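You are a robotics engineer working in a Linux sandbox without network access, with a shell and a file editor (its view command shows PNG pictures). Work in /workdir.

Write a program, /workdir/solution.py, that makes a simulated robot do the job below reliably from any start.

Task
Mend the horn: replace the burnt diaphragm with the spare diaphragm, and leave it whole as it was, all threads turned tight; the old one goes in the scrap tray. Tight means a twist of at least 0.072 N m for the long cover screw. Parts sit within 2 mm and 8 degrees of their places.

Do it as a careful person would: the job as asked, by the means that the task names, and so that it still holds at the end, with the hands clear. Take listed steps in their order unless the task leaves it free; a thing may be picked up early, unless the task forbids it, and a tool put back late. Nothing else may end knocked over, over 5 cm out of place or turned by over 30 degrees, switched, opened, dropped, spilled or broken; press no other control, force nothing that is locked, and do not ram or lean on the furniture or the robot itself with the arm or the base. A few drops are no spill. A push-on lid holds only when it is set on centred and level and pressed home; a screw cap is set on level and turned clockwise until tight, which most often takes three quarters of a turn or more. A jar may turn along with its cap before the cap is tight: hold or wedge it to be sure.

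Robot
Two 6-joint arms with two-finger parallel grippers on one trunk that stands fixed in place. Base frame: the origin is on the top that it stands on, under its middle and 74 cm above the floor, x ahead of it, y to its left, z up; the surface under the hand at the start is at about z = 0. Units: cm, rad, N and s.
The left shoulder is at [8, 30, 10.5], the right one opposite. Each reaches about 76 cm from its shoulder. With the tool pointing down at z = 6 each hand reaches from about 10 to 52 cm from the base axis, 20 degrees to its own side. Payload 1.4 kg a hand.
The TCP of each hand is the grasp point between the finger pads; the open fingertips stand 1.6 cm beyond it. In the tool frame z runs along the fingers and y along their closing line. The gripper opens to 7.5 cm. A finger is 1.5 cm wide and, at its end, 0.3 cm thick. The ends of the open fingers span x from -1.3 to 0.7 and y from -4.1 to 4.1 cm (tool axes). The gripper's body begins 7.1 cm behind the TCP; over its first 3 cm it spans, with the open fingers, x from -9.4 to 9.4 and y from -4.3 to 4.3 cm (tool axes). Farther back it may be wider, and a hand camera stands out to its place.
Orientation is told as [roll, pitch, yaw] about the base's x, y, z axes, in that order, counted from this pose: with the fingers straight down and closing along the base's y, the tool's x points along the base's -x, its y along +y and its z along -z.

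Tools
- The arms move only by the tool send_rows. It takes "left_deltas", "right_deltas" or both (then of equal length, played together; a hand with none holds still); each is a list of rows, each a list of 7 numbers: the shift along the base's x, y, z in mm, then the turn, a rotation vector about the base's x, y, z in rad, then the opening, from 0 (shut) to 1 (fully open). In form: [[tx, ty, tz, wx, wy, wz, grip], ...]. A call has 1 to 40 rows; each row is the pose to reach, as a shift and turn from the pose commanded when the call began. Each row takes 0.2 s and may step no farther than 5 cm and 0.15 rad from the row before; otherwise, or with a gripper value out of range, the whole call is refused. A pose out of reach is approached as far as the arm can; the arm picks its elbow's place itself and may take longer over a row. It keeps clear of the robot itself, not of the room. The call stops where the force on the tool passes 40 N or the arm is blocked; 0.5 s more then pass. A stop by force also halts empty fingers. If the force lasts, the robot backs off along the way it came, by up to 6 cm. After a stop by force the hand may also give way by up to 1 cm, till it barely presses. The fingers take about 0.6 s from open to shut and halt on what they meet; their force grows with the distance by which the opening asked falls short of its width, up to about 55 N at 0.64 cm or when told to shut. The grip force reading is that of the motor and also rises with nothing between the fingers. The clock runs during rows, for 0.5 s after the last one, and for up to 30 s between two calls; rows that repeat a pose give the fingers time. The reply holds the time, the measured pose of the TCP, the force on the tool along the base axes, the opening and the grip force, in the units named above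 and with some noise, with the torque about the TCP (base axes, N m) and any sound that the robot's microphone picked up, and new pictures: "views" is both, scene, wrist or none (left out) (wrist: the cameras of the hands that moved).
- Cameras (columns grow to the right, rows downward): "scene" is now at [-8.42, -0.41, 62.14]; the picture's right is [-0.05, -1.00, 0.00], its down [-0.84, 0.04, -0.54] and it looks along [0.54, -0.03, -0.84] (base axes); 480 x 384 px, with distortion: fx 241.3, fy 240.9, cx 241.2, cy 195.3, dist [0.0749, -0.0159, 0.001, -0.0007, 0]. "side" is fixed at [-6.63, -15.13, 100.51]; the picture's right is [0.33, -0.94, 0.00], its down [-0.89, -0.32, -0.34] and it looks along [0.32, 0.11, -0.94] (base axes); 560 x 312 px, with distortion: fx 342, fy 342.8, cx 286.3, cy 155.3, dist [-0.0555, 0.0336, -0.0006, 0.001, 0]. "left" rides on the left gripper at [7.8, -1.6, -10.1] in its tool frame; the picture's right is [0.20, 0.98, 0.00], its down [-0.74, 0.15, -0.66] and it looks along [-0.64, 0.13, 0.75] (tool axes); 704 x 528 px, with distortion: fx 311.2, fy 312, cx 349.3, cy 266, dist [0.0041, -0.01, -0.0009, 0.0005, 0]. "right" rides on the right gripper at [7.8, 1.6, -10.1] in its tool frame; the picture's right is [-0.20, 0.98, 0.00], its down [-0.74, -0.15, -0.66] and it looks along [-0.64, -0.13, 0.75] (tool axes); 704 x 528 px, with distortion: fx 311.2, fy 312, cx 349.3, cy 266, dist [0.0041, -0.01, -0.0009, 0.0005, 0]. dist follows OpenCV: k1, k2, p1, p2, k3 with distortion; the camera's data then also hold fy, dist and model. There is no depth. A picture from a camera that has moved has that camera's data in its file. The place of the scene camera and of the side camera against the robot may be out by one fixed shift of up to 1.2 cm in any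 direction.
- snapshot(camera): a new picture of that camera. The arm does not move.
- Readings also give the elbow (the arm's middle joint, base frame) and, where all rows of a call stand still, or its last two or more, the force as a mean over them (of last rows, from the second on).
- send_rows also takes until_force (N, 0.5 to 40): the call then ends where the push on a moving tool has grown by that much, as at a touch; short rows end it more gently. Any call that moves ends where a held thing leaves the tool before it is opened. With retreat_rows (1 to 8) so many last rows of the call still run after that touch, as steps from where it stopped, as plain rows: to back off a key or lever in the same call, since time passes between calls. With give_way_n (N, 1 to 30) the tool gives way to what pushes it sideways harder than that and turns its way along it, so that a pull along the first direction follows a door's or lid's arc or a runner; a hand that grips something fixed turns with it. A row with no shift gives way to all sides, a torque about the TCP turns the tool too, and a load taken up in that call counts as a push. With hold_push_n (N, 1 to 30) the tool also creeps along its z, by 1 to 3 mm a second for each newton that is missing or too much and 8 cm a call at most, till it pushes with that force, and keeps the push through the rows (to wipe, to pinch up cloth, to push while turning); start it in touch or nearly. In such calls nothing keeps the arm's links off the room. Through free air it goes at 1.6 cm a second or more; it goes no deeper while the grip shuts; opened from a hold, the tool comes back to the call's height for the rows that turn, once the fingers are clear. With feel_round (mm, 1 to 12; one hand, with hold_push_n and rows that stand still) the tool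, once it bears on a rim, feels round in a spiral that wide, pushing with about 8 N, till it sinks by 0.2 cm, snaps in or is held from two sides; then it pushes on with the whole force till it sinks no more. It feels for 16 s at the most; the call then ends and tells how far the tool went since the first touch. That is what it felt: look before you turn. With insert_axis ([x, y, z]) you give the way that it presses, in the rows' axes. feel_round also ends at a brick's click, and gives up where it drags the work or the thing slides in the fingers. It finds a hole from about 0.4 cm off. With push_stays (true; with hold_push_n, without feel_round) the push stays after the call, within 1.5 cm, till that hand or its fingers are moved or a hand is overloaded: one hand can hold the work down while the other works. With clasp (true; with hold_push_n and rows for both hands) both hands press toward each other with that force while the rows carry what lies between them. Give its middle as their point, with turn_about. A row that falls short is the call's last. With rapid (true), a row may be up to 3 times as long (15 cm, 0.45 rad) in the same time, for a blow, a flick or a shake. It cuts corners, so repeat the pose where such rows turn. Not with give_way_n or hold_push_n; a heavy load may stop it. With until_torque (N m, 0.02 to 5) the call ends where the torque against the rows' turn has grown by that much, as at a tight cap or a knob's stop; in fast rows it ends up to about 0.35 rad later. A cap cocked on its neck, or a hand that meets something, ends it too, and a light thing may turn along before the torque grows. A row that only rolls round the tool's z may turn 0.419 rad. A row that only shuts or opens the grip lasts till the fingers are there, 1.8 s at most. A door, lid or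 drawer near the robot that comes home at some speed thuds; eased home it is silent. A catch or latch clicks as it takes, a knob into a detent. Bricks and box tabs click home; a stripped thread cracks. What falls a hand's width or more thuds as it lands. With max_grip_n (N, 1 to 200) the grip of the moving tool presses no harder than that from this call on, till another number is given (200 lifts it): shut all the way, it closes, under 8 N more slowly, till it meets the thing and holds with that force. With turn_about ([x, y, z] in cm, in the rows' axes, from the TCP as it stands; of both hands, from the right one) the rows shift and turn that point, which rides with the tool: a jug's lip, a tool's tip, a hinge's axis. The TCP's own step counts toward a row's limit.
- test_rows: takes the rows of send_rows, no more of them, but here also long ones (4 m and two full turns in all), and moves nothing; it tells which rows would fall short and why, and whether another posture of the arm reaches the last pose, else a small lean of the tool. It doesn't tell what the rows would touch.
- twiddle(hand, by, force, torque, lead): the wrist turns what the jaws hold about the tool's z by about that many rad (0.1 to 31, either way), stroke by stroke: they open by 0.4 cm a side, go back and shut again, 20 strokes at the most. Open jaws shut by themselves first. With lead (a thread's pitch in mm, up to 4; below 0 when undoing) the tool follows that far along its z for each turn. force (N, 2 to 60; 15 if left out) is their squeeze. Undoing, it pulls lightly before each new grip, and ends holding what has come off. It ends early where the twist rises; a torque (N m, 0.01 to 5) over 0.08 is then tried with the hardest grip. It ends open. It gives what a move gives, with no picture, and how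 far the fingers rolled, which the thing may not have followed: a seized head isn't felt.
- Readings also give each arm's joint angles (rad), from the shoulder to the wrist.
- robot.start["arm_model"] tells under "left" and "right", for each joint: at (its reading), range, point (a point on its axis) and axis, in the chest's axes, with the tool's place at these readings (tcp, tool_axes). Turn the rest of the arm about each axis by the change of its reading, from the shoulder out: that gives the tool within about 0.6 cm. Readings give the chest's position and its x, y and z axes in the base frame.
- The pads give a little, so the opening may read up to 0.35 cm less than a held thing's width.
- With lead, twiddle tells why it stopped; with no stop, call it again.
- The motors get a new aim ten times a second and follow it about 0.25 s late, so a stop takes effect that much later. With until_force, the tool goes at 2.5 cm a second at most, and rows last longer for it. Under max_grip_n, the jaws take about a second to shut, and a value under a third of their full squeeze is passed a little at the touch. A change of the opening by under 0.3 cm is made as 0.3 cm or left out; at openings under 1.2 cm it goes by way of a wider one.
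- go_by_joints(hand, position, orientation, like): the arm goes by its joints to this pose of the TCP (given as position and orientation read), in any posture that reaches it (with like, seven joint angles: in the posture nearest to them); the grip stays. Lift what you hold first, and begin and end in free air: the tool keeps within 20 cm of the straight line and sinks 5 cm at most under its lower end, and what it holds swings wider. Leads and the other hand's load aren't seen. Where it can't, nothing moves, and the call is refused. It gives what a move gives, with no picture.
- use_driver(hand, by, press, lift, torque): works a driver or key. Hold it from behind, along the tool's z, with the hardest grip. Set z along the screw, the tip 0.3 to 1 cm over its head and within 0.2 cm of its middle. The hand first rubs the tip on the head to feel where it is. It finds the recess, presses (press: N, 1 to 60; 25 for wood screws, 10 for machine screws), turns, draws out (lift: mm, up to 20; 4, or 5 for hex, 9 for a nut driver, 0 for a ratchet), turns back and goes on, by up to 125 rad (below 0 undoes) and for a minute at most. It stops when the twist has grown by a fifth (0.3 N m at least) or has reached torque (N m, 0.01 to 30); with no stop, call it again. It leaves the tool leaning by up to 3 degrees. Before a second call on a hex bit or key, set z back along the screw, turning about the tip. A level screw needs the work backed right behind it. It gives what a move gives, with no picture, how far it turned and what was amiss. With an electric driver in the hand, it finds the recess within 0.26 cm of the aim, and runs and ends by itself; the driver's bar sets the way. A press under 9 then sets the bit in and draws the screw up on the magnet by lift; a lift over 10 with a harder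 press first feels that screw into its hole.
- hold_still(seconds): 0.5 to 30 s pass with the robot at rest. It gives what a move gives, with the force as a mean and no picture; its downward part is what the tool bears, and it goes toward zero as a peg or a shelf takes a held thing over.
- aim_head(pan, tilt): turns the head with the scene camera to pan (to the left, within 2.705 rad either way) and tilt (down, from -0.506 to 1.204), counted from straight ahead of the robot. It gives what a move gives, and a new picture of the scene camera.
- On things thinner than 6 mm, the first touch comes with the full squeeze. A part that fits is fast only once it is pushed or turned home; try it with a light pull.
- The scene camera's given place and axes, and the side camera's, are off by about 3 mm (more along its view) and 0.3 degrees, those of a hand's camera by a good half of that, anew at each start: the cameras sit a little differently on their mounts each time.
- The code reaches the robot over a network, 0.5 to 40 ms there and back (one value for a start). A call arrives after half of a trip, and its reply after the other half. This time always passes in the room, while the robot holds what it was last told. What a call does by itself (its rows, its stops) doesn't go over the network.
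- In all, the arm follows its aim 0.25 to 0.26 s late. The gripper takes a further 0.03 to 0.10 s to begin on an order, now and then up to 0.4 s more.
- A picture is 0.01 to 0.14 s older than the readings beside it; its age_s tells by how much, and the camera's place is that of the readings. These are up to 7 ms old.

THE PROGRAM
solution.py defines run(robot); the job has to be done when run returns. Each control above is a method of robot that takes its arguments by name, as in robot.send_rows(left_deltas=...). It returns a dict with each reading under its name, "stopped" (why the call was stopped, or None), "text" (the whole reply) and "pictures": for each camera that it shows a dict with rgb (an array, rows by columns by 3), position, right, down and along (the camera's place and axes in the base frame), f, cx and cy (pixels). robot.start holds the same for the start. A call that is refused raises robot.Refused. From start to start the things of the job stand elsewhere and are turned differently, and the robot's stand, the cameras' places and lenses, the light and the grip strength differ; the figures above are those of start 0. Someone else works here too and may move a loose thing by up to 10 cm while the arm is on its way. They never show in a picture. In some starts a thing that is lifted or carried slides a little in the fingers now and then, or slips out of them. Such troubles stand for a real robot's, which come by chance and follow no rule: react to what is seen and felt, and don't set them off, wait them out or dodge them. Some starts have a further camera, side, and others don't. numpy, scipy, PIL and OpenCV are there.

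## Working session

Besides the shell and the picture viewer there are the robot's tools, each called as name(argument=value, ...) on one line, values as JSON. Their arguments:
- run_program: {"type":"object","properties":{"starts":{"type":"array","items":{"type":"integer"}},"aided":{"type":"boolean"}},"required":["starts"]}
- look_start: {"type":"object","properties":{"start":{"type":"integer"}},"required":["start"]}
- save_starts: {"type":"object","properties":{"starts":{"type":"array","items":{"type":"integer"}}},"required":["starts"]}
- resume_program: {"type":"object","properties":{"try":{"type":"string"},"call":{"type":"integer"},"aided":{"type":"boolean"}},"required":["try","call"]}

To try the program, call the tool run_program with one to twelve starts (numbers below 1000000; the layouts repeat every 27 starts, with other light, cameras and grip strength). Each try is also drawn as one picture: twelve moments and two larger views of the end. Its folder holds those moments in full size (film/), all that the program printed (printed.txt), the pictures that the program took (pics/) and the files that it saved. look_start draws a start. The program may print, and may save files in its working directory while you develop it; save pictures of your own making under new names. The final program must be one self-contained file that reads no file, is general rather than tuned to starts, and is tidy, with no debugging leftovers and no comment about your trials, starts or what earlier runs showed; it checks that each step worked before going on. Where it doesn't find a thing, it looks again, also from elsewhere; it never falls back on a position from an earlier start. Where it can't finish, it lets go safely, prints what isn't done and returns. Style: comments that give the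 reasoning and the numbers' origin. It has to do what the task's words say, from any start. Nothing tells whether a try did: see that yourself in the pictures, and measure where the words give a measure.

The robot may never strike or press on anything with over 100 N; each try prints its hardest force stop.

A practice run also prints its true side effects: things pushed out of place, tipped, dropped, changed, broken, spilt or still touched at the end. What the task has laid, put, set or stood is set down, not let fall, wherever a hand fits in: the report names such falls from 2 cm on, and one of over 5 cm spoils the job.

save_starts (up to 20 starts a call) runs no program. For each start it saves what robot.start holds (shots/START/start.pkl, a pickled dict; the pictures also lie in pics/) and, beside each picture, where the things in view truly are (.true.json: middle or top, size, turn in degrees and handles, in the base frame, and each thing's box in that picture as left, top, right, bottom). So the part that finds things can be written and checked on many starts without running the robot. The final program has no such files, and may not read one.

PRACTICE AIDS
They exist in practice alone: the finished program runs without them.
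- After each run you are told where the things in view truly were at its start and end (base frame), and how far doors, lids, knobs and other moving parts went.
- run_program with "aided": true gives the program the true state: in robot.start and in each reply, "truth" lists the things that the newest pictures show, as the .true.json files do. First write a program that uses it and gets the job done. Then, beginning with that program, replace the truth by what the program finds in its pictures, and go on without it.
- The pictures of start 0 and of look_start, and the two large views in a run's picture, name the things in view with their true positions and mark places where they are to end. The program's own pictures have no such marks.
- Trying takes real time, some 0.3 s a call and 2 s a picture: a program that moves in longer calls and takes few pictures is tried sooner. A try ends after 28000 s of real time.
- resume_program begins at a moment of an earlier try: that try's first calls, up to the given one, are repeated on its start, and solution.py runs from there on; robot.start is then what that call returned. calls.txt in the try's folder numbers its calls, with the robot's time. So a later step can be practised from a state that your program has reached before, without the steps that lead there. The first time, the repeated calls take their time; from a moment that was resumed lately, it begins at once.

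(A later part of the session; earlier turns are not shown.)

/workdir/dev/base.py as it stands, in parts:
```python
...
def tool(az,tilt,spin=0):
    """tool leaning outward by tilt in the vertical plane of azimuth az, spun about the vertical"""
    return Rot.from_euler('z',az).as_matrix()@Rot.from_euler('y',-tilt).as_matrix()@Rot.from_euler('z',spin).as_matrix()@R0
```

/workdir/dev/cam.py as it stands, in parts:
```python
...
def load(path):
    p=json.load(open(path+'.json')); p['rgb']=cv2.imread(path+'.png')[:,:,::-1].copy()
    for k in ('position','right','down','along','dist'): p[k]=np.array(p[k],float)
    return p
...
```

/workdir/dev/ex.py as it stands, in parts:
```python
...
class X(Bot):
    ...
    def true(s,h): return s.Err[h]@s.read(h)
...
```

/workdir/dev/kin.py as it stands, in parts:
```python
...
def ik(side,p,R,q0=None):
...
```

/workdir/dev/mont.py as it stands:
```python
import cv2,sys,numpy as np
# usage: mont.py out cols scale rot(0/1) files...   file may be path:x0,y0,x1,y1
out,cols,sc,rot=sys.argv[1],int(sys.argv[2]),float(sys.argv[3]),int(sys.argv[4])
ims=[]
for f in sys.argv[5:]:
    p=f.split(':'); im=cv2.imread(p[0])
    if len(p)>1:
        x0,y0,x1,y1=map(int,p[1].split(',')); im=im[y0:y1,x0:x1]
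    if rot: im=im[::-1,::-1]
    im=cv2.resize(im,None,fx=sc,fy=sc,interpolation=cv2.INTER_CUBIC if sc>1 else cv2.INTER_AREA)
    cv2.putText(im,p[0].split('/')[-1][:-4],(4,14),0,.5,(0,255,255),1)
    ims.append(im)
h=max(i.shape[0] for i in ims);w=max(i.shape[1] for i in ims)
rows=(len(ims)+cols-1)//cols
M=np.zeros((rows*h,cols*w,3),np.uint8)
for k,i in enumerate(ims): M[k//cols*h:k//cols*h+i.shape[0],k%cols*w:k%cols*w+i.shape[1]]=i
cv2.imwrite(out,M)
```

View /workdir/start0/pics/000_scene.png

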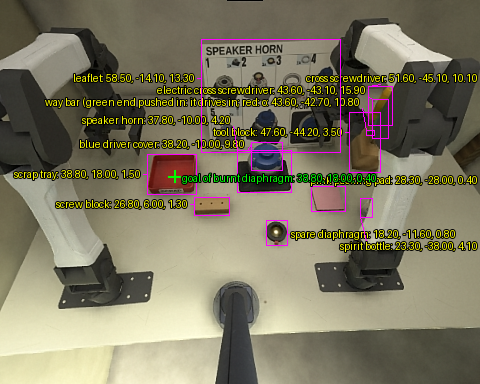

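```bash
cd /workdir && python3 -c "
import json,pickle
for t in json.load(open('shots/0/pics/000_scene.true.json')): print(t)
d=pickle.load(open('shots/0/start.pkl','rb'))
print(d.keys()); print(d['arm_model']['right']); print(d['text'])
"; cat runs/009_start0/printed.txt; cat runs/009_start0/calls.txt; cat runs/010_start0/printed.txt; ls v
```

```text
time_s
things
dict_keys(['stopped', 'text', 't', 'left_position', 'left_orientation', 'left_ft_force', 'left_ft_torque', 'left_gripper_width', 'left_finger_force', 'left_joint angles', 'left_elbow', 'right_position', 'right_orientation', 'right_ft_force', 'right_ft_torque', 'right_gripper_width', 'right_finger_force', 'right_joint angles', 'right_elbow', 'chest position', 'chest axes', 'head pan, tilt', 'pictures', 'arm_model'])
{'at': [0.0096, 0.45989, 0.0, 1.28805, 1.41825, 1.56172, 0.00942], 'range': [[-2.58309, 3.01942], [-1.53589, 2.05949], [0.0, 0.0], [0.03491, 3.05433], [-1.53589, 1.53589], [0.03491, 3.10669], [-2.05949, 2.05949]], 'point': [[6.0, -30.0, -4.09], [8.0, -29.98, 0.0], [8.0, -29.98, 0.0], [19.72, -29.86, 23.66], [44.89, -29.62, 25.25], [48.66, -29.59, 17.75], [44.62, -29.59, 14.32]], 'axis': [[0.0, 0.0, 1.0], [-0.0097, 1.0, 0.0], [0.0, 0.0, 0.0], [-0.0097, 1.0, 0.0], [-0.0097, 1.0, 0.0], [-0.9997, -0.0097, 0.0247], [-0.0248, 0.0089, -0.9997]], 'slides': [False, False, False, False, False, False, False], 'tcp': [39.9, -29.48, 1.33], 'tool_axes': [[-0.9997, -0.0002, 0.0248], [0.0001, 1.0, 0.0089], [-0.0248, 0.0089, -0.9997]]}
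t: 0.0
left_position: [39.7, 29.49, 11.27]
left_orientation: [-0.009, 0.016, 0.0]
left_ft_force: [0.1, -0.1, -0.2]
left_ft_torque: [0.0, 0.01, 0.01]
left_gripper_width: 7.51
left_finger_force: 0.0
left_joint angles: [0.01, 0.44, 0.0, 1.337, 1.381, 1.562, 0.01]
left_elbow: [19.3, 29.89, 34.39]
right_position: [39.9, -29.5, 11.82]
right_orientation: [0.009, 0.024, 0.0]
right_ft_force: [-0.1, 0.0, -0.3]
right_ft_torque: [0.01, 0.03, -0.01]
right_gripper_width: 7.51
right_finger_force: 0.1
right_joint angles: [0.01, 0.461, 0.0, 1.288, 1.419, 1.562, 0.009]
right_elbow: [19.73, -29.91, 34.2]
chest position: [0.0, 0.01, 10.5]
chest axes: [[1.0, 0.0, 0.0], [0.0, 1.0, 0.0], [0.0, 0.0, 1.0]]
head pan, tilt: [-0.054, 1.002]
left t 2.2 aim [30  8 14] at [29.83, 7.89, 13.85] [-0.012, -0.389, -0.787] F [-0.4, 0.4, 0.2] w 7.51 0.1 q [0.738, 0.009, 0.0, 1.768, 0.976, 1.539, -0.045]  
right t 3.5 aim [ 30 -27  16] at [30.15, -27.33, 15.84] [-0.003, -0.188, 0.29] F [3.1, -1.0, 2.7] w 7.51 0.0 q [0.12, -0.108, 0.0, 1.78, 1.285, 1.543, -0.168]  
right t 4.5 aim [ 28 -22  15] at [27.99, -21.6, 15.04] [0.009, -0.199, 0.306] F [1.6, 0.3, 3.2] w 7.51 0.1 q [0.356, -0.152, 0.0, 1.85, 1.244, 1.573, 0.049]  
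locate right share 0.89 n 218 moved [ 0.01 -0.66  0.02] [-1.87  1.94  1.13] tcp in horn [ -9.8  -12.26  15.06]
right t 7.3 aim [ 31.74 -29.51  17.85] at [31.63, -29.63, 18.13] [0.059, -0.805, -0.861] F [-0.1, -1.2, 1.1] w 7.51 0.0 q [0.328, -0.38, 0.0, 2.012, 1.072, 2.272, 1.0]  
right t 8.6 aim [ 37.76 -31.56  15.99] at [37.54, -31.56, 15.85] [0.057, -0.7, -1.154] F [-1.3, -0.2, -0.6] w 7.51 0.0 q [0.169, -0.042, 0.0, 1.789, 1.121, 2.225, 1.208]  
right t 10.7 aim [ 31.38 -39.96  19.5 ] at [31.54, -39.79, 19.6] [0.068, -0.908, -0.307] F [1.3, 1.9, 0.3] w 7.51 0.0 q [-0.468, -0.613, 0.0, 2.19, 0.667, 1.377, -0.101]  
right t 11.9 aim [ 34.49 -40.5   13.59] at [34.48, -40.77, 13.62] [0.056, -0.642, -0.283] F [-1.6, -0.1, 0.0] w 7.51 0.0 q [-0.421, -0.284, 0.0, 2.108, 0.686, 1.433, -0.112]  
right t 12.8 aim [ 37.23 -41.4   18.66] at [36.84, -41.27, 17.83] [0.049, -0.768, -0.278] F [0.6, -0.1, -2.2] w 7.51 0.1 q [-0.408, -0.293, 0.0, 2.007, 0.668, 1.433, -0.094]  
right t 15.0 aim [ 43.79 -42.97  16.83] at [43.72, -42.87, 17.21] [0.054, -0.827, -0.277] F [-4.3, 1.6, -3.1] w 7.51 0.1 q [-0.374, -0.073, 0.0, 1.888, 0.506, 1.447, -0.066]  
fine 4 [-0.04 -0.   -0.03] [-0.   -0.23 -0.03]
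REPLY None t: 19.6 | right_position: [43.81, -43.2, 16.91] | right_orientation: [0.038, -0.809, -0.277] | right_ft_force: [1.0, -1.0, 2.4] | right_mean force: [0.64, -0.82, 1.7] | right_ft_torque: [-0.05, 0.21, 0.03] | right_gripper_width: 4.24 | right_finger_force: 54.7 | right_joint angles: [-0.374, -0.054, 0.0, 1.873, 0.518, 1.463, -0.066] | right joints allow a turn about the tool's z of: [2.094, -1.92]
   T {'name': 'electric cross screwdriver', 'centre': [43.6, -43.0, 15.9], 'size': [4.2, 4.2, 13.4], 'yaw': -12.0, 'tilt': 1, 'foot_top_z': [9.2, 22.6]}
   T {'name': 'way bar (green end pushed in: it drives in; red: o', 'centre': [43.6, -42.5, 10.8], 'axis': [-0.22, -0.98, 0.01], 'now': -0.5}
   T {'name': 'electric cross screwdriver shaft', 'centre': [43.5, -43.1, 5.5], 'axis': [0.01, 0.01, 1.0], 'pivot': [43.4, -43.2, 0.6], 'now': 0.1}
   T {'name': 'tool block', 'centre': [47.6, -44.1, 3.5], 'size': [19.0, 7.0, 7.0], 'yaw': -14.0, 'tilt': 0, 'foot_top_z': [0.0, 7.0]}
right t 22.0 aim [ 43.48 -43.26  25.82] at [42.82, -42.86, 23.97] [0.07, -0.749, -0.293] F [-1.9, 2.7, -5.5] w 4.21 53.4 q [-0.384, 0.0, 0.0, 1.503, 0.899, 1.438, -0.068]  
REPLY None t: 22.0 | right_position: [42.82, -42.86, 23.97] | right_orientation: [0.07, -0.749, -0.293] | right_ft_force: [-1.9, 2.7, -5.5] | right_ft_torque: [-0.07, -0.04, -0.04] | right_gripper_width: 4.21 | right_finger_force: 53.4 | right_joint angles: [-0.384, 0.0, 0.0, 1.503, 0.899, 1.438, -0.068] | right joints allow a turn about the tool's z of: [2.094, -1.92]
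   T {'name': 'electric cross screwdriver', 'centre': [42.6, -42.5, 23.0], 'size': [4.2, 4.2, 13.4], 'yaw': -13.0, 'tilt': 3, 'foot_top_z': [16.1, 29.8]}
   T {'name': 'way bar (green end pushed in: it drives in; red: o', 'centre': [42.4, -41.9, 18.0], 'axis': [-0.22, -0.98, -0.02], 'now': -0.5}
   T {'name': 'electric cross screwdriver shaft', 'centre': [42.0, -42.2, 12.6], 'axis': [0.05, -0.03, 1.0], 'pivot': [41.8, -42.1, 7.7], 'now': 0.1}
   T {'name': 'tool block', 'centre': [47.0, -43.8, 3.5], 'size': [19.0, 7.0, 7.0], 'yaw': -14.0, 'tilt': 0, 'foot_top_z': [0.0, 7.0]}
right t 22.9 aim [ 43.34 -43.39  29.81] at [43.6, -43.4, 30.1] [0.066, -0.81, -0.295] F [-3.0, 3.1, -8.6] w 4.21 53.5 q [-0.393, 0.08, 0.0, 1.187, 1.072, 1.435, -0.066]  
left t 24.2 aim [31.8 -1.  11. ] at [31.97, -0.75, 11.49] [0.012, -0.611, -0.861] F [1.3, -1.2, 3.2] w 7.51 0.0 q [0.876, 0.115, 0.0, 1.815, 0.6, 1.592, 0.012]  
right t 26.0 aim [ 35.32 -29.97  29.97] at [35.62, -30.36, 30.08] [0.04, -0.82, -0.044] F [2.4, -1.2, 0.4] w 4.21 52.7 q [-0.031, -0.305, 0.0, 1.527, 1.1, 1.539, 0.009]  
right t 27.7 aim [ 36.01 -13.21  30.54] at [35.23, -13.44, 29.9] [0.023, -0.806, 0.459] F [-2.0, -1.3, -6.1] w 4.21 53.4 q [0.522, -0.161, 0.0, 1.424, 1.073, 1.593, 0.044]  
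fine 5 [ 0.05 -0.02 -0.06] [-0.17  0.14 -0.17]
   T {'name': 'electric cross screwdriver', 'centre': [35.8, -13.9, 29.6], 'size': [4.2, 4.2, 13.4], 'yaw': 29.0, 'tilt': 3, 'foot_top_z': [22.8, 36.5]}
   T {'name': 'way bar (green end pushed in: it drives in; red: o', 'centre': [35.8, -13.6, 24.5], 'axis': [0.49, -0.87, 0.05], 'now': -0.5}
   T {'name': 'electric cross screwdriver shaft', 'centre': [36.3, -14.2, 19.2], 'axis': [-0.05, 0.03, 1.0], 'pivot': [36.5, -14.3, 14.3], 'now': 0.1}
1 2.2 s send_rows
2 3.5 s send_rows
3 4.5 s send_rows
4 7.3 s send_rows
5 7.3 s snapshot
6 8.6 s send_rows
7 8.6 s snapshot
8 10.7 s send_rows
9 10.7 s snapshot
10 11.9 s send_rows
11 11.9 s snapshot
12 12.8 s send_rows
13 12.8 s snapshot
14 15.0 s send_rows
15 15.7 s send_rows
16 16.4 s send_rows
17 17.1 s send_rows
18 17.9 s send_rows
19 17.9 s snapshot
20 19.6 s send_rows
21 22.0 s send_rows
22 22.9 s send_rows
23 24.2 s send_rows
24 26.0 s send_rows
25 27.7 s send_rows
26 28.4 s send_rows
27 29.1 s send_rows
28 29.9 s send_rows
29 30.6 s send_rows
30 31.5 s send_rows
31 31.5 s snapshot
32 31.6 s snapshot
left t 33.5 aim [32.3 -5.5 13. ] at [32.3, -5.15, 12.58] [0.006, -0.653, -0.935] F [-1.0, 0.3, -0.7] w 7.51 0.1 q [0.929, 0.216, 0.0, 1.674, 0.6, 1.573, -0.005]  
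tip [ 36.5 -14.3  14.3] [-0.05  0.03  1.  ]
fine 7 [-0.15 -0.1  -0.09] [-0.19  0.13  0.05]
tip [ 36.  -13.4  12.9] [ 0.   -0.01  1.  ]
fine 7 [ 0.04  0.07 -0.1 ] [0.08 0.12 0.12]
tip [ 35.8 -13.7  11.4] [0. 0. 1.]
fine 7 [0.19 0.14 0.11] [ 0.18 -0.36  0.12]
tip [ 35.5 -13.5  11.1] [0.   0.01 1.  ]
right t 51.1 aim None at [35.79, -12.76, 27.41] [0.08, -0.798, 0.422] F [0.8, 1.1, -4.1] w 4.21 52.4 q [0.508, -0.175, 0.0, 1.545, 0.97, 1.553, 0.061]  
REPLY the bit has left its recess t: 74.7 | right_position: [29.92, -14.04, 15.89] | right_orientation: [0.026, -0.95, 0.43] | right_ft_force: [1.1, 0.6, 0.0] | right_ft_torque: [0.06, -0.01, 0.01] | right_gripper_width: 4.19 | right_finger_force: 51.0 | right_joint angles: [0.66, -0.616, 0.0, 2.37, 0.447, 1.731, 0.134] | turned: 0.0 | stopped: the bit has left its recess
tip [ 28.2 -16.4   0. ] [0.12 0.09 0.99]
   T {'name': 'long cover screw', 'centre': [41.9, -10.0, 9.0], 'size': [0.9, 0.9, 3.4], 'yaw': -90.0, 'tilt': 0, 'foot_top_z': [7.3, 10.7]}
   T {'name': 'long cover screw', 'centre': [35.8, -6.4, 9.0], 'size': [0.9, 0.9, 3.4], 'yaw': -90.0, 'tilt': 0, 'foot_top_z': [7.3, 10.7]}
   T {'name': 'long cover screw', 'centre': [35.8, -13.5, 9.0], 'size': [0.9, 0.9, 3.4], 'yaw': -90.0, 'tilt': 0, 'foot_top_z': [7.3, 10.7]}
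   T {'name': 'electric cross screwdriver', 'centre': [30.0, -15.0, 15.1], 'size': [4.2, 4.2, 13.4], 'yaw': 26.0, 'tilt': 9, 'foot_top_z': [8.1, 22.1]}
   T {'name': 'electric cross screwdriver shaft', 'centre': [28.8, -15.9, 4.9], 'axis': [0.12, 0.09, 0.99], 'pivot': [28.2, -16.4, 0.0], 'now': 1379.3}
   T {'name': 'speaker horn', 'centre': [37.8, -10.0, 4.2], 'size': [16.0, 12.0, 8.3], 'yaw': -90.0, 'tilt': 0, 'foot_top_z': [0.0, 8.3]}
a.png
b.png
g0.png
g11.png
g2.png
g5.png
g6.png
g8.png
```

```bash
cd /workdir && python3 -c "
import json,pickle
for t in json.load(open('shots/0/pics/000_scene.true.json'))['things']: print(t)
"; ls runs/004_start0/pics runs/009_start0/pics runs/003_start0/pics; cat runs/004_start0/printed.txt | cut -c1-200
```

```text
{'name': 'spare diaphragm', 'centre': [18.2, -11.6, 0.8], 'size': [7.0, 5.4, 1.6], 'yaw': 173.0, 'tilt': 0, 'foot_top_z': [0.0, 1.6], 'box': [266, 220, 287, 245]}
{'name': 'blue driver cover', 'centre': [38.2, -10.0, 9.8], 'size': [8.6, 8.7, 4.0], 'yaw': -90.0, 'tilt': 0, 'foot_top_z': [7.8, 11.8], 'box': [251, 142, 282, 170]}
{'name': 'scrap', 'top': [38.8, 18.0, 0.4], 'size': [12.4, 12.4], 'yaw': -90.0}
{'name': 'way bar (green end pushed in: it drives in; red: o', 'centre': [43.6, -42.7, 10.8], 'moves': 'slides', 'axis': [-0.23, -0.97, 0.01], 'now': -0.5, 'shut_open': [-0.5, 0.5], 'box': [366, 130, 374, 135]}
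{'name': 'electric cross screwdriver', 'centre': [43.6, -43.1, 15.9], 'size': [4.2, 4.2, 13.4], 'yaw': -13.0, 'tilt': 1, 'foot_top_z': [9.2, 22.6], 'box': [372, 99, 388, 138]}
{'name': 'electric cross screwdriver shaft', 'centre': [43.5, -43.2, 5.5], 'moves': 'turns', 'axis': [0.01, 0.01, 1.0], 'pivot': [43.4, -43.2, 0.6], 'now': 0.1, 'shut_open': [0.0, 360.0]}
{'name': 'scrap tray', 'centre': [38.8, 18.0, 1.5], 'size': [13.0, 13.0, 3.0], 'yaw': -90.0, 'tilt': 0, 'foot_top_z': [0.0, 3.0], 'box': [147, 154, 196, 194]}
{'name': 'pink packing pad', 'centre': [28.3, -28.0, 0.4], 'size': [8.0, 8.0, 0.8], 'yaw': -90.0, 'tilt': 0, 'foot_top_z': [0.0, 0.8], 'box': [311, 186, 345, 211]}
{'name': 'tool block', 'centre': [47.6, -44.2, 3.5], 'size': [19.0, 7.0, 7.0], 'yaw': -13.0, 'tilt': 0, 'foot_top_z': [0.0, 7.0], 'box': [349, 112, 380, 172]}
{'name': 'cross screwdriver', 'centre': [51.6, -45.1, 10.1], 'size': [3.2, 2.8, 19.0], 'yaw': -13.0, 'tilt': 1, 'foot_top_z': [0.6, 19.6], 'box': [368, 86, 392, 125]}
{'name': 'spirit bottle', 'centre': [23.3, -38.0, 4.1], 'size': [3.4, 3.4, 8.2], 'yaw': -91.0, 'tilt': 0, 'foot_top_z': [0.0, 8.2], 'box': [360, 198, 372, 217]}
{'name': 'speaker horn', 'centre': [37.8, -10.0, 4.2], 'size': [16.0, 12.0, 8.3], 'yaw': -90.0, 'tilt': 0, 'foot_top_z': [0.0, 8.3], 'box': [237, 150, 291, 192]}
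{'name': 'leaflet', 'centre': [58.5, -14.1, 13.3], 'size': [42.0, 19.3, 26.5], 'yaw': -89.0, 'tilt': 0, 'foot_top_z': [0.0, 26.5], 'box': [201, 39, 340, 152]}
{'name': 'screw block', 'centre': [26.8, 6.0, 1.3], 'size': [9.6, 4.0, 2.6], 'yaw': -90.0, 'tilt': 0, 'foot_top_z': [0.0, 2.6], 'box': [194, 197, 229, 215]}
runs/003_start0/pics:
000_left.json
000_left.png
000_right.json
000_right.png
000_scene.json
000_scene.png
000_side.json
000_side.png
002_right.json
002_right.png
003_right.json
003_right.png
004_right.json
004_right.png
005_right.json
005_right.png
007_right.json
007_right.png
008_right.json
008_right.png
009_right.json
009_right.png
010_right.json
010_right.png
010_scene.json
010_scene.png
011_right.json
011_right.png
012_right.json
012_right.png
013_right.json
013_right.png
015_right.json
015_right.png
015_scene.json
015_scene.png
016_left.json
016_left.png
016_scene.json
016_scene.png

runs/004_start0/pics:
000_left.json
000_left.png
000_right.json
000_right.png
000_scene.json
000_scene.png
000_side.json
000_side.png
002_right.json
002_right.png
003_right.json
003_right.png
004_right.json
004_right.png
006_right.json
006_right.png
007_right.json
007_right.png
008_right.json
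008_right.png
009_right.json
009_right.png
011_right.json
011_right.png
012_right.json
012_right.png
014_right.json
014_right.png
015_right.json
015_right.png
016_right.json
016_right.png
017_right.json
017_right.png
019_right.json
019_right.png
020_right.json
020_right.png
021_right.json
021_right.png
022_right.json
022_right.png
024_right.json
024_right.png
025_left.json
025_left.png
026_left.json
026_left.png
028_left.json
028_left.png
029_left.json
029_left.png
030_left.json
030_left.png
031_left.json
031_left.png
032_left.json
032_left.png

runs/009_start0/pics:
000_left.json
000_left.png
000_right.json
000_right.png
000_scene.json
000_scene.png
000_side.json
000_side.png
003_right.json
003_right.png
006_right.json
006_right.png
008_right.json
008_right.png
010_right.json
010_right.png
012_right.json
012_right.png
015_right.json
015_right.png
022_right.json
022_right.png
023_right.json
023_right.png
023_scene.json
023_scene.png
024_right.json
024_right.png
024_scene.json
024_scene.png
035_left.json
035_left.png
036_right.json
036_right.png
right t 1.6 aim [ 33 -24  16] at [33.0, -24.25, 15.82] [0.002, -0.187, 0.29] F [4.1, -0.6, 3.9] w 7.51 0.0 q [0.211, 0.017, 0.0, 1.662, 1.278, 1.555, -0.077]  
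right t 3.1 aim [ 35 -12  16] at [35.15, -11.84, 16.17] [0.005, -0.225, 0.567] F [-2.6, -2.4, -3.2] w 7.51 0.1 q [0.555, 0.246, 0.0, 1.386, 1.285, 1.564, -0.012]  
right t 4.0 aim [ 38 -10  17] at [37.8, -10.09, 17.02] [-0.006, -0.284, 0.562] F [-4.3, -2.4, -2.6] w 7.51 0.1 q [0.56, 0.326, 0.0, 1.253, 1.279, 1.574, 0.0]  
right t 5.1 aim [41 -8 18] at [40.88, -8.22, 17.96] [-0.005, -0.393, 0.562] F [-0.3, 0.1, -0.3] w 7.51 0.0 q [0.56, 0.377, 0.0, 1.159, 1.213, 1.574, -0.002]  
right t 6.0 aim [44 -6 22] at [43.87, -5.9, 22.14] [-0.002, -0.56, 0.559] F [-4.4, -2.4, -4.6] w 7.51 0.1 q [0.569, 0.421, 0.0, 0.974, 1.187, 1.578, 0.007]  
right t 7.8 aim [ 37 -10  15] at [37.51, -9.44, 14.86] [0.082, -0.133, 0.002] F [5.0, 3.1, 2.6] w 7.51 0.0 q [0.518, 0.422, 0.0, 1.206, 1.358, 1.566, 0.511]  
right t 9.9 aim [ 37 -11  15] at [36.76, -11.13, 14.79] [0.136, -0.021, -0.838] F [3.6, 2.3, 2.4] w 7.51 0.1 q [0.424, 0.26, 0.0, 1.443, 1.3, 1.548, 1.262]  
right t 14.5 aim [ 37 -11  15] at [37.06, -11.23, 14.81] [-0.089, -0.087, 1.443] F [3.8, 2.4, 1.5] w 7.51 0.0 q [0.63, 0.358, 0.0, 1.302, 1.358, 1.569, -0.81]  
right t 16.6 aim [ 36 -11  15] at [36.01, -10.98, 15.21] [-0.145, 0.023, 2.356] F [2.7, 2.6, 0.9] w 7.51 0.0 q [0.693, 0.161, 0.0, 1.559, 1.276, 1.58, -1.665]  
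right t 20.2 aim [ 33 -13  17] at [32.85, -12.89, 16.98] [-0.019, -0.146, 0.583] F [-1.4, 0.5, -0.7] w 7.51 0.1 q [0.578, 0.229, 0.0, 1.375, 1.391, 1.59, -0.005]  
right t 21.3 aim [ 29 -16  12] at [29.26, -15.8, 12.38] [-0.004, -0.145, 0.553] F [3.1, 2.9, 2.9] w 7.51 0.0 q [0.55, 0.035, 0.0, 1.778, 1.183, 1.574, -0.003]  
right t 22.7 aim [ 28 -17   8] at [27.97, -17.01, 7.93] [0.002, -0.497, 0.558] F [4.1, 1.6, 2.0] w 7.51 0.0 q [0.527, -0.344, 0.0, 2.323, 0.667, 1.553, -0.028]  
right t 23.8 aim [ 28 -17  16] at [28.02, -17.04, 16.07] [0.011, -0.316, 0.559] F [-3.0, -1.4, -2.9] w 7.51 0.1 q [0.524, -0.176, 0.0, 1.836, 1.168, 1.548, -0.033]  
right t 25.4 aim [28 -8 16] at [27.73, -8.41, 15.81] [0.138, -0.138, -0.009] F [-1.2, -3.3, -3.2] w 7.51 0.0 q [0.681, 0.084, 0.0, 1.6, 1.264, 1.552, 0.682]  
right t 26.3 aim [ 25 -10  16] at [25.35, -9.62, 16.03] [0.079, -0.066, 0.002] F [2.4, 0.3, 1.2] w 7.51 0.1 q [0.7, 0.07, 0.0, 1.607, 1.363, 1.553, 0.696]  
right t 27.3 aim [ 22 -11  12] at [21.82, -11.19, 12.23] [-0.007, 0.016, -0.002] F [3.6, 1.4, 1.8] w 7.51 0.0 q [0.745, 0.03, 0.0, 1.808, 1.319, 1.566, 0.747]  
right t 29.2 aim [ 22 -11  12] at [21.73, -11.42, 11.76] [0.002, 0.0, 0.785] F [-0.5, -2.0, -0.6] w 7.51 0.1 q [0.855, 0.059, 0.0, 1.794, 1.29, 1.569, 0.07]  
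right t 30.5 aim [ 20 -11   6] at [20.35, -10.78, 6.28] [0.003, -0.018, 0.811] F [-0.2, -2.3, 0.8] w 7.51 0.1 q [0.909, 0.059, 0.0, 2.011, 1.054, 1.569, 0.099]  
right t 32.4 aim [ 27 -26  15] at [26.84, -25.8, 14.14] [-0.009, -0.092, 0.2] F [-2.1, 1.2, -2.6] w 7.51 0.0 q [0.204, -0.141, 0.0, 1.88, 1.311, 1.58, 0.003]  
left t 34.4 aim [34 10 16] at [33.69, 10.19, 15.16] [-0.005, -0.27, -0.598] F [-2.1, 1.9, -3.1] w 7.51 0.1 q [0.618, 0.185, 0.0, 1.506, 1.182, 1.571, 0.019]  
left t 35.5 aim [33  3 14] at [33.01, 3.17, 15.03] [0.002, -0.324, -0.789] F [-3.0, 2.7, -2.0] w 7.51 0.1 q [0.784, 0.291, 0.0, 1.382, 1.143, 1.571, -0.005]  
left t 36.8 aim [35 -3 15] at [35.01, -2.8, 15.08] [0.002, -0.496, -0.854] F [1.3, -0.6, 0.6] w 7.51 0.0 q [0.846, 0.356, 0.0, 1.333, 0.956, 1.569, -0.005]  
left t 37.8 aim [37 -8 17] at [36.99, -8.16, 16.74] [0.003, -0.607, -0.864] F [-4.7, 5.5, -3.1] w 7.51 0.1 q [0.894, 0.489, 0.0, 1.117, 0.93, 1.59, 0.023]  
left t 38.8 aim [ 39 -11  18] at [39.22, -11.26, 18.35] [0.004, -0.66, -0.883] F [-5.2, 7.1, -3.8] w 7.51 0.1 q [0.895, 0.649, 0.0, 0.817, 1.016, 1.581, 0.009]  
left t 40.3 aim [33 -3 10] at [33.04, -3.34, 9.24] [0.002, -0.581, -0.873] F [3.4, -5.3, 1.3] w 7.51 0.1 q [0.892, 0.251, 0.0, 1.733, 0.576, 1.583, 0.016]  
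left t 41.9 aim [28  6 12] at [27.85, 6.19, 12.43] [0.004, -0.014, -0.841] F [-4.2, 2.9, -2.4] w 7.51 0.1 q [0.833, 0.356, 0.0, 1.405, 1.367, 1.574, -0.009]  
```

```bash
cd /workdir && python3 dev/mont.py v/a.png 3 0.85 1 $(ls runs/009_start0/pics/*.png | grep -v 000_ | head -9) && python3 dev/mont.py v/b.png 3 0.85 1 $(ls runs/004_start0/pics/*.png | grep -v 000_ | head -9)
```

```text
(no output)
```

View /workdir/v/a.png

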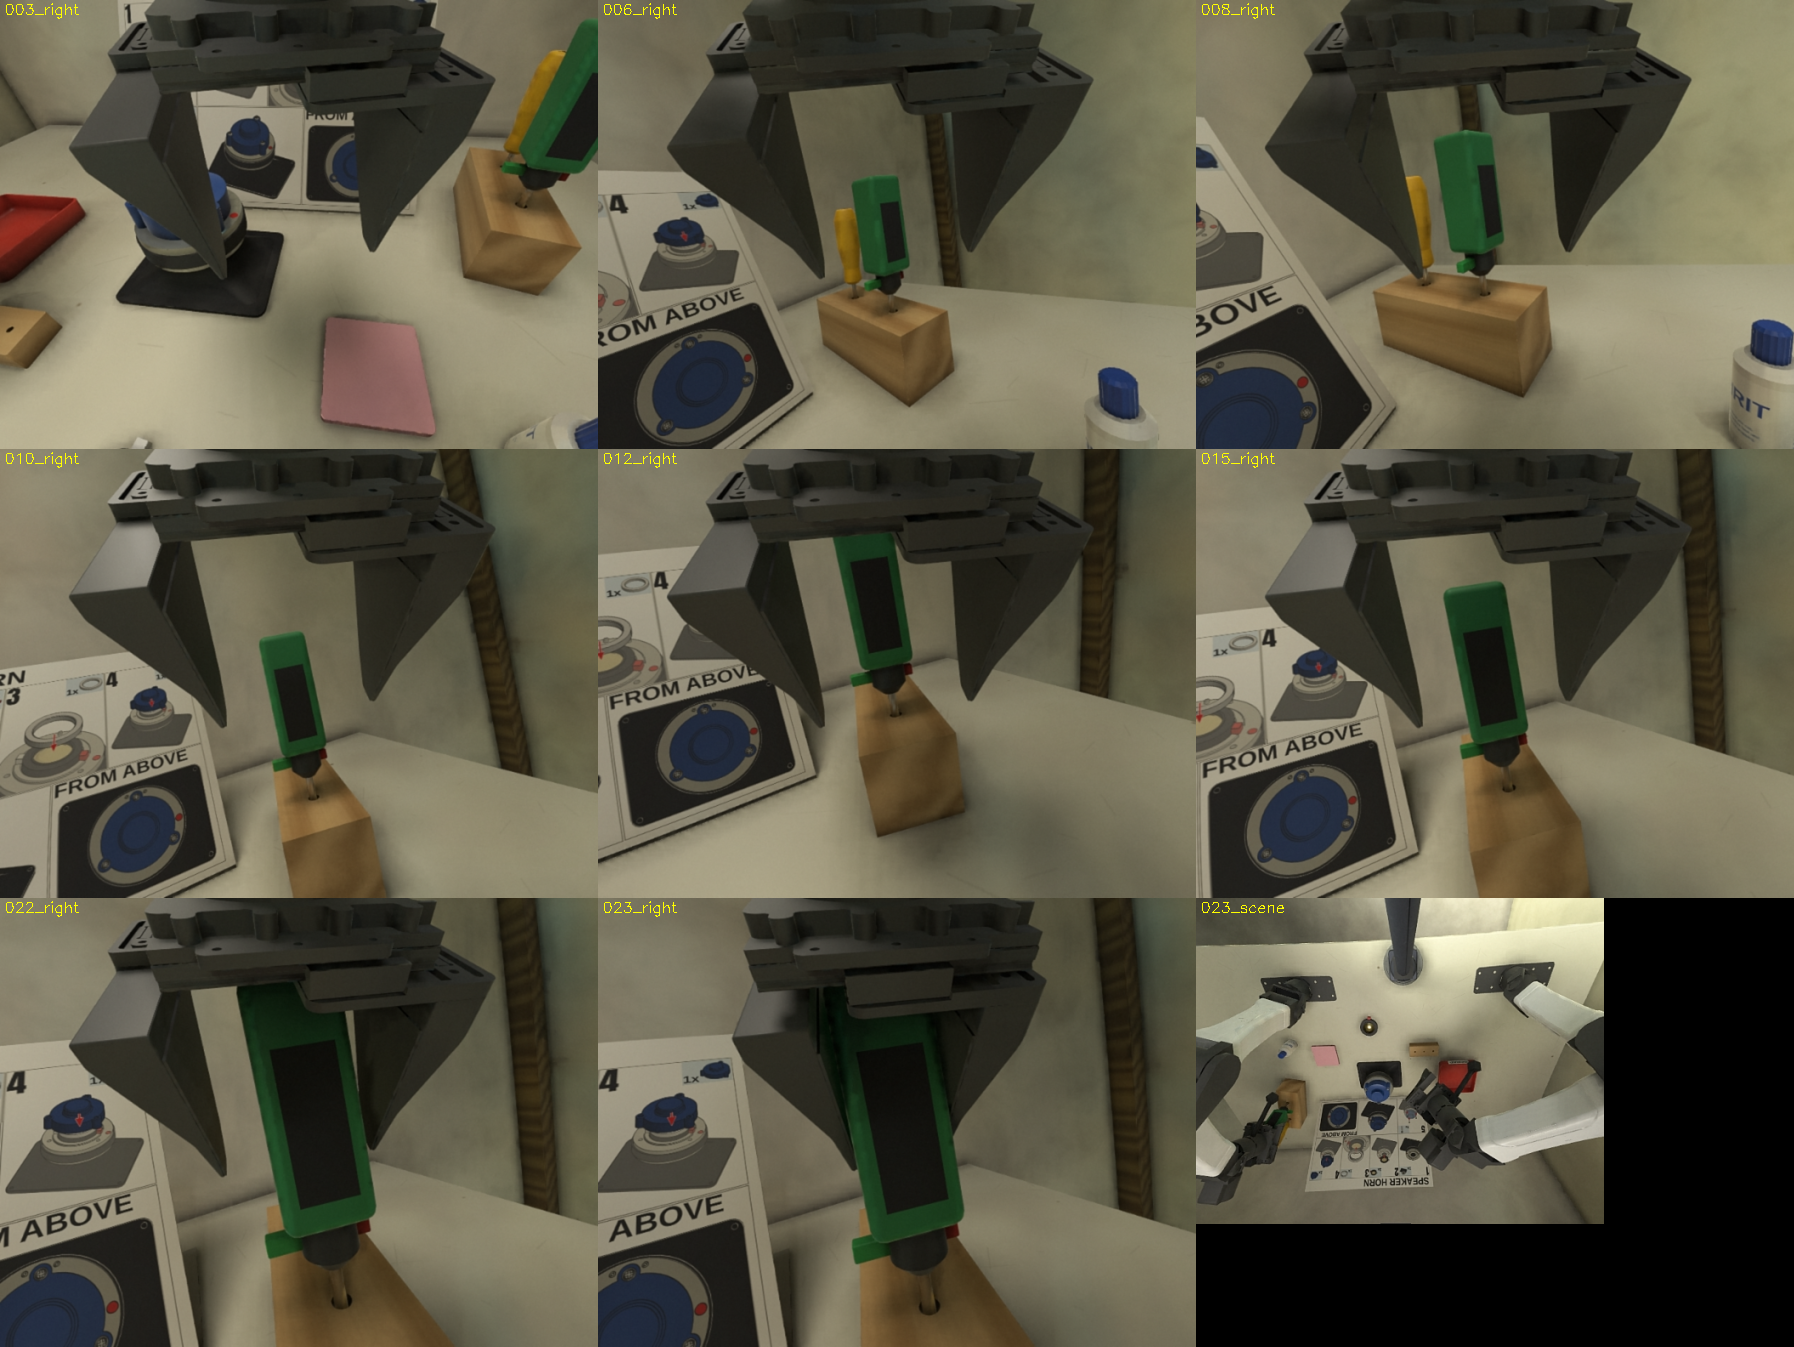

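View /workdir/v/b.png

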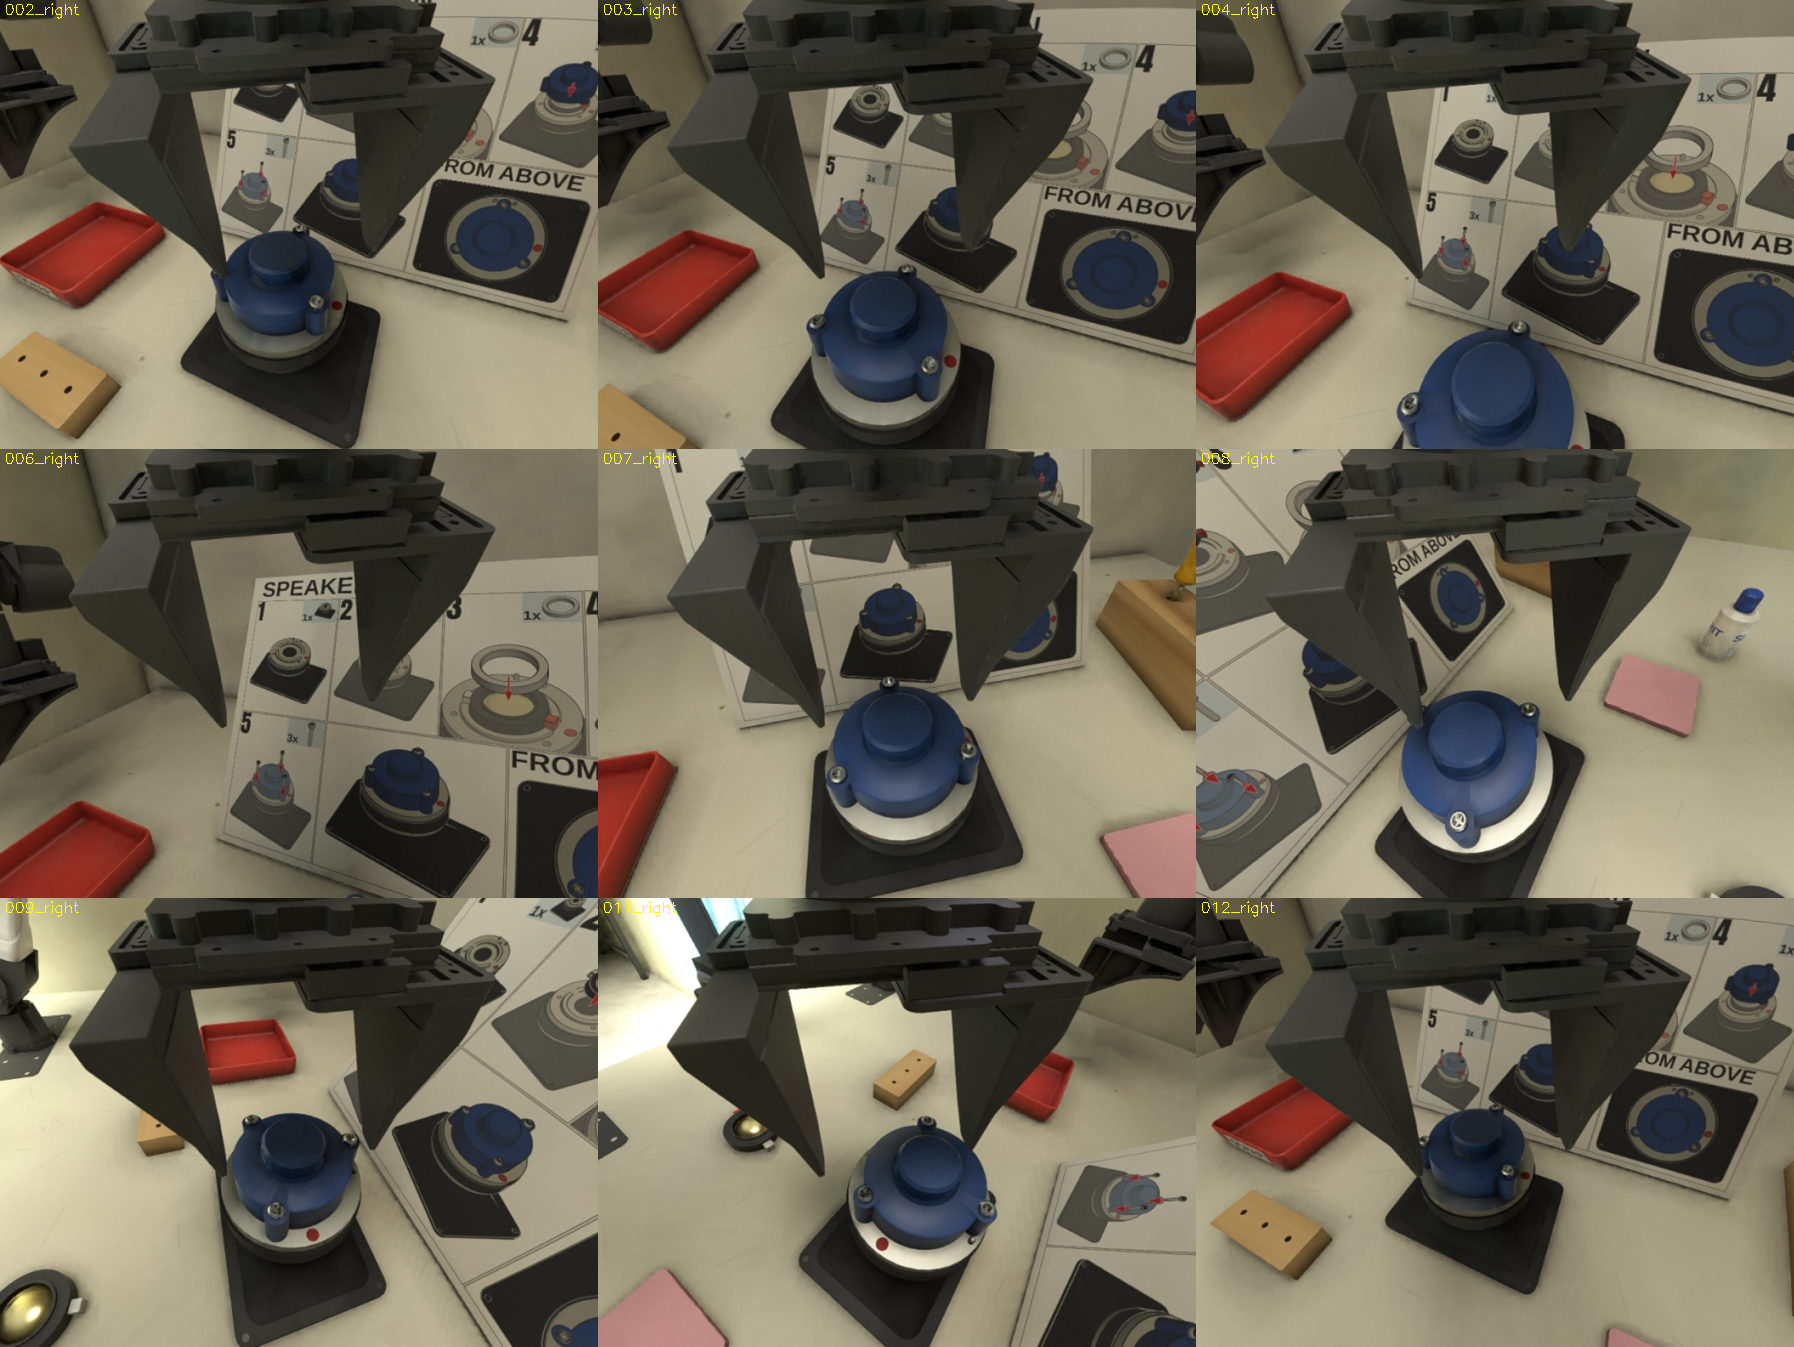

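```bash
cd /workdir/dev && cat > t5.py <<'E'
from base import *
from kin import *
for tilt in (0,10,15,20,25,30,35,40,45):
    s='tilt %2d:'%tilt
    for z in (9,12,14,17,20,24,26,28,30,32):
        ok=[]
        for r in range(14,66,2):
            q,e=ik('right',np.array([6+r,-30,z]),tool(0,np.radians(tilt)))
            if e<0.02: ok.append(r)
        s+='  z%d:%s'%(z,'%d-%d'%(ok[0],ok[-1]) if ok else '--')
    print(s)
E
python3 t5.py; python3 - <<'E'
import json,glob,numpy as np
for k in range(27):
    T={}
    for f in glob.glob(f'/workdir/shots/{k}/pics/*.true.json'):
        for t in json.load(open(f))['things']: T[t['name']]=t
    g=lambda n:(T[n]['centre'][:2],T[n].get('yaw')) if n in T else None
    print(k,'H',g('speaker horn')[0],'spare',g('spare diaphragm'),'drv',g('electric cross screwdriver'),'blk',g('tool block'),'leaf',g('leaflet'),'pad',g('pink packing pad'),'bot',g('spirit bottle'))
E
```

```text
tilt  0:  z9:14-42  z12:14-38  z14:14-36  z17:16-28  z20:--  z24:--  z26:--  z28:--  z30:--  z32:--
tilt 10:  z9:14-46  z12:14-44  z14:14-44  z17:14-40  z20:16-34  z24:--  z26:--  z28:--  z30:--  z32:--
tilt 15:  z9:14-50  z12:14-48  z14:14-46  z17:14-44  z20:14-40  z24:--  z26:--  z28:--  z30:--  z32:--
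tilt 20:  z9:14-52  z12:14-50  z14:14-48  z17:14-46  z20:14-44  z24:18-36  z26:26-30  z28:--  z30:--  z32:--
tilt 25:  z9:14-54  z12:14-52  z14:14-52  z17:14-50  z20:14-46  z24:14-42  z26:18-38  z28:24-32  z30:--  z32:--
tilt 30:  z9:14-56  z12:14-54  z14:14-54  z17:14-52  z20:14-50  z24:14-46  z26:14-44  z28:18-40  z30:24-34  z32:--
tilt 35:  z9:14-58  z12:14-58  z14:14-56  z17:14-54  z20:14-52  z24:14-48  z26:14-46  z28:14-44  z30:18-40  z32:22-36
tilt 40:  z9:14-60  z12:14-60  z14:14-58  z17:14-56  z20:14-54  z24:14-52  z26:14-50  z28:14-48  z30:14-44  z32:18-42
tilt 45:  z9:14-64  z12:14-62  z14:14-60  z17:14-60  z20:14-58  z24:14-54  z26:14-52  z28:14-50  z30:14-48  z32:14-46
0 H [37.8, -10.0] spare ([18.2, -11.6], 173.0) drv ([43.6, -43.1], -13.0) blk ([47.6, -44.2], -13.0) leaf ([58.5, -14.1], -89.0) pad ([28.3, -28.0], -90.0) bot ([23.3, -38.0], -91.0)
1 H [32.8, -5.0] spare ([18.3, -1.4], -55.0) drv ([36.2, -36.3], -37.0) blk ([39.5, -38.9], -37.0) leaf ([55.0, -6.4], -89.0) pad ([23.3, -23.0], -90.0) bot ([18.3, -33.0], -91.0)
2 H [37.8, -10.0] spare ([28.2, -25.3], 131.0) drv ([41.5, -44.6], -13.0) blk ([45.5, -45.6], -13.0) leaf ([60.9, -10.5], -90.0) pad ([32.9, -26.0], -109.0) bot ([23.3, -38.0], -91.0)
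3 H [32.8, -15.0] spare ([44.2, -12.4], 105.0) drv ([35.5, -44.8], 4.0) blk ([39.7, -44.6], 4.0) leaf ([61.4, -22.2], -88.0) pad ([23.3, -33.0], -90.0) bot ([18.3, -43.0], -91.0)
4 H [27.8, -15.0] spare ([14.6, -21.0], 101.0) drv ([33.9, -44.6], -4.0) blk ([38.0, -44.9], -4.0) leaf ([51.2, -16.9], -97.0) pad ([18.3, -33.0], -90.0) bot ([13.3, -43.0], -91.0)
5 H [37.8, -10.0] spare ([40.4, -26.7], 146.0) drv ([32.9, -41.1], 13.0) blk ([37.0, -40.3], 13.0) leaf ([63.5, -15.4], -95.0) pad ([28.3, -28.0], -90.0) bot ([23.3, -38.0], -91.0)
6 H [37.8, -10.0] spare ([25.5, -8.3], 79.0) drv ([42.8, -36.5], 26.0) blk ([46.6, -34.8], 26.0) leaf ([66.8, -1.6], -91.0) pad ([28.3, -28.0], -90.0) bot ([23.3, -38.0], -91.0)
7 H [37.8, -10.0] spare ([21.9, -14.8], -164.0) drv ([44.3, -40.4], 1.0) blk ([48.5, -40.5], 1.0) leaf ([62.8, -12.4], -99.0) pad ([19.3, -20.4], -83.0) bot ([23.3, -38.0], -91.0)
8 H [32.8, -10.0] spare ([13.0, -17.1], 150.0) drv ([38.1, -38.2], -3.0) blk ([42.2, -38.6], -3.0) leaf ([56.2, -8.6], -96.0) pad ([23.3, -28.0], -90.0) bot None
9 H [27.8, -10.0] spare ([40.1, -13.5], -74.0) drv None blk ([29.2, -44.6], -29.0) leaf ([57.0, -12.4], -87.0) pad ([18.3, -28.0], -90.0) bot None
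10 H [32.8, -15.0] spare ([47.8, -8.3], 86.0) drv ([37.6, -39.7], 15.0) blk ([41.7, -38.7], 15.0) leaf ([63.2, -15.0], -90.0) pad ([23.3, -33.0], -90.0) bot ([18.3, -43.0], -91.0)
11 H [32.8, 5.0] spare ([20.1, -10.7], -167.0) drv ([40.6, -24.3], -12.0) blk ([44.6, -25.3], -12.0) leaf ([57.8, 13.8], -83.0) pad ([17.5, -12.4], -121.0) bot ([18.3, -23.0], -91.0)
12 H [32.8, 5.0] spare ([15.5, 0.4], 167.0) drv ([37.8, -27.7], -17.0) blk ([41.6, -29.2], -19.0) leaf ([56.9, 3.8], -105.0) pad ([23.3, -13.0], -90.0) bot ([18.3, -23.0], -91.0)
13 H [32.8, 5.0] spare ([44.2, 11.7], -68.0) drv ([37.3, -20.7], -31.0) blk ([40.8, -22.9], -31.0) leaf ([60.5, 7.9], -91.0) pad ([23.3, -13.0], -90.0) bot ([18.3, -23.0], -91.0)
14 H [32.8, -5.0] spare ([34.8, -19.6], 153.0) drv ([38.7, -37.1], -24.0) blk ([42.4, -38.9], -24.0) leaf ([58.5, -2.3], -92.0) pad ([23.3, -23.0], -90.0) bot ([18.3, -33.0], -91.0)
15 H [32.8, -5.0] spare ([37.9, -20.8], -3.0) drv ([31.9, -34.9], 12.0) blk ([35.8, -34.2], 7.0) leaf ([58.5, -14.3], -87.0) pad ([23.3, -23.0], -90.0) bot ([18.3, -33.0], -91.0)
16 H [37.8, -10.0] spare ([35.8, -28.8], 104.0) drv ([36.7, -47.0], 10.0) blk ([40.8, -46.4], 10.0) leaf ([65.6, -8.9], -97.0) pad ([28.3, -28.0], -90.0) bot ([23.3, -38.0], -91.0)
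17 H [32.8, -15.0] spare ([37.7, -33.1], 106.0) drv ([34.3, -46.9], 18.0) blk ([38.3, -45.7], 18.0) leaf ([62.2, -20.2], -89.0) pad ([23.3, -33.0], -90.0) bot ([18.3, -43.0], -91.0)
18 H [32.8, -5.0] spare ([16.3, -18.8], -102.0) drv ([39.5, -38.0], -22.0) blk ([43.3, -39.7], -22.0) leaf ([57.8, 2.1], -82.0) pad ([14.8, -15.7], -113.0) bot ([18.3, -33.0], -91.0)
19 H [37.8, -10.0] spare ([17.8, -15.3], 49.0) drv ([39.5, -47.3], 13.0) blk ([43.5, -46.5], 13.0) leaf ([60.5, -3.6], -83.0) pad ([28.3, -28.0], -90.0) bot ([23.3, -38.0], -91.0)
20 H [27.8, -10.0] spare ([28.4, -26.1], -121.0) drv ([32.6, -42.0], -29.0) blk ([36.2, -44.1], -29.0) leaf ([52.2, -7.2], -81.0) pad ([29.7, -28.4], -117.0) bot None
21 H [37.8, -10.0] spare ([19.5, -12.7], -147.0) drv ([41.6, -33.4], -20.0) blk ([45.4, -34.9], -20.0) leaf ([68.2, -10.0], -90.0) pad ([28.3, -28.0], -90.0) bot ([23.3, -38.0], -91.0)
22 H [37.8, -10.0] spare ([41.1, -32.0], 137.0) drv ([36.8, -43.2], -21.0) blk ([40.6, -44.8], -21.0) leaf ([61.5, -4.3], -95.0) pad ([28.3, -28.0], -90.0) bot ([23.3, -38.0], -91.0)
23 H [32.8, -5.0] spare ([13.4, -6.5], 23.0) drv ([33.8, -39.7], -20.0) blk ([37.6, -41.2], -20.0) leaf ([58.1, 8.6], -91.0) pad ([17.9, -9.0], -65.0) bot ([18.3, -33.0], -91.0)
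24 H [32.8, -15.0] spare ([19.6, -21.6], -9.0) drv ([31.9, -47.9], -9.0) blk ([36.0, -48.7], -9.0) leaf ([55.4, -14.4], -97.0) pad ([23.3, -33.0], -90.0) bot ([18.3, -43.0], -91.0)
25 H [37.8, -10.0] spare ([24.2, -13.8], 41.0) drv ([37.4, -48.1], 24.0) blk ([41.3, -46.5], 24.0) leaf ([64.0, -19.6], -92.0) pad ([28.3, -28.0], -90.0) bot ([23.3, -38.0], -91.0)
26 H [32.8, -5.0] spare ([19.4, -14.2], -134.0) drv ([32.7, -40.0], 2.0) blk ([36.8, -40.0], 2.0) leaf ([57.7, -7.3], -74.0) pad ([23.3, -23.0], -90.0) bot ([18.3, -33.0], -91.0)
```

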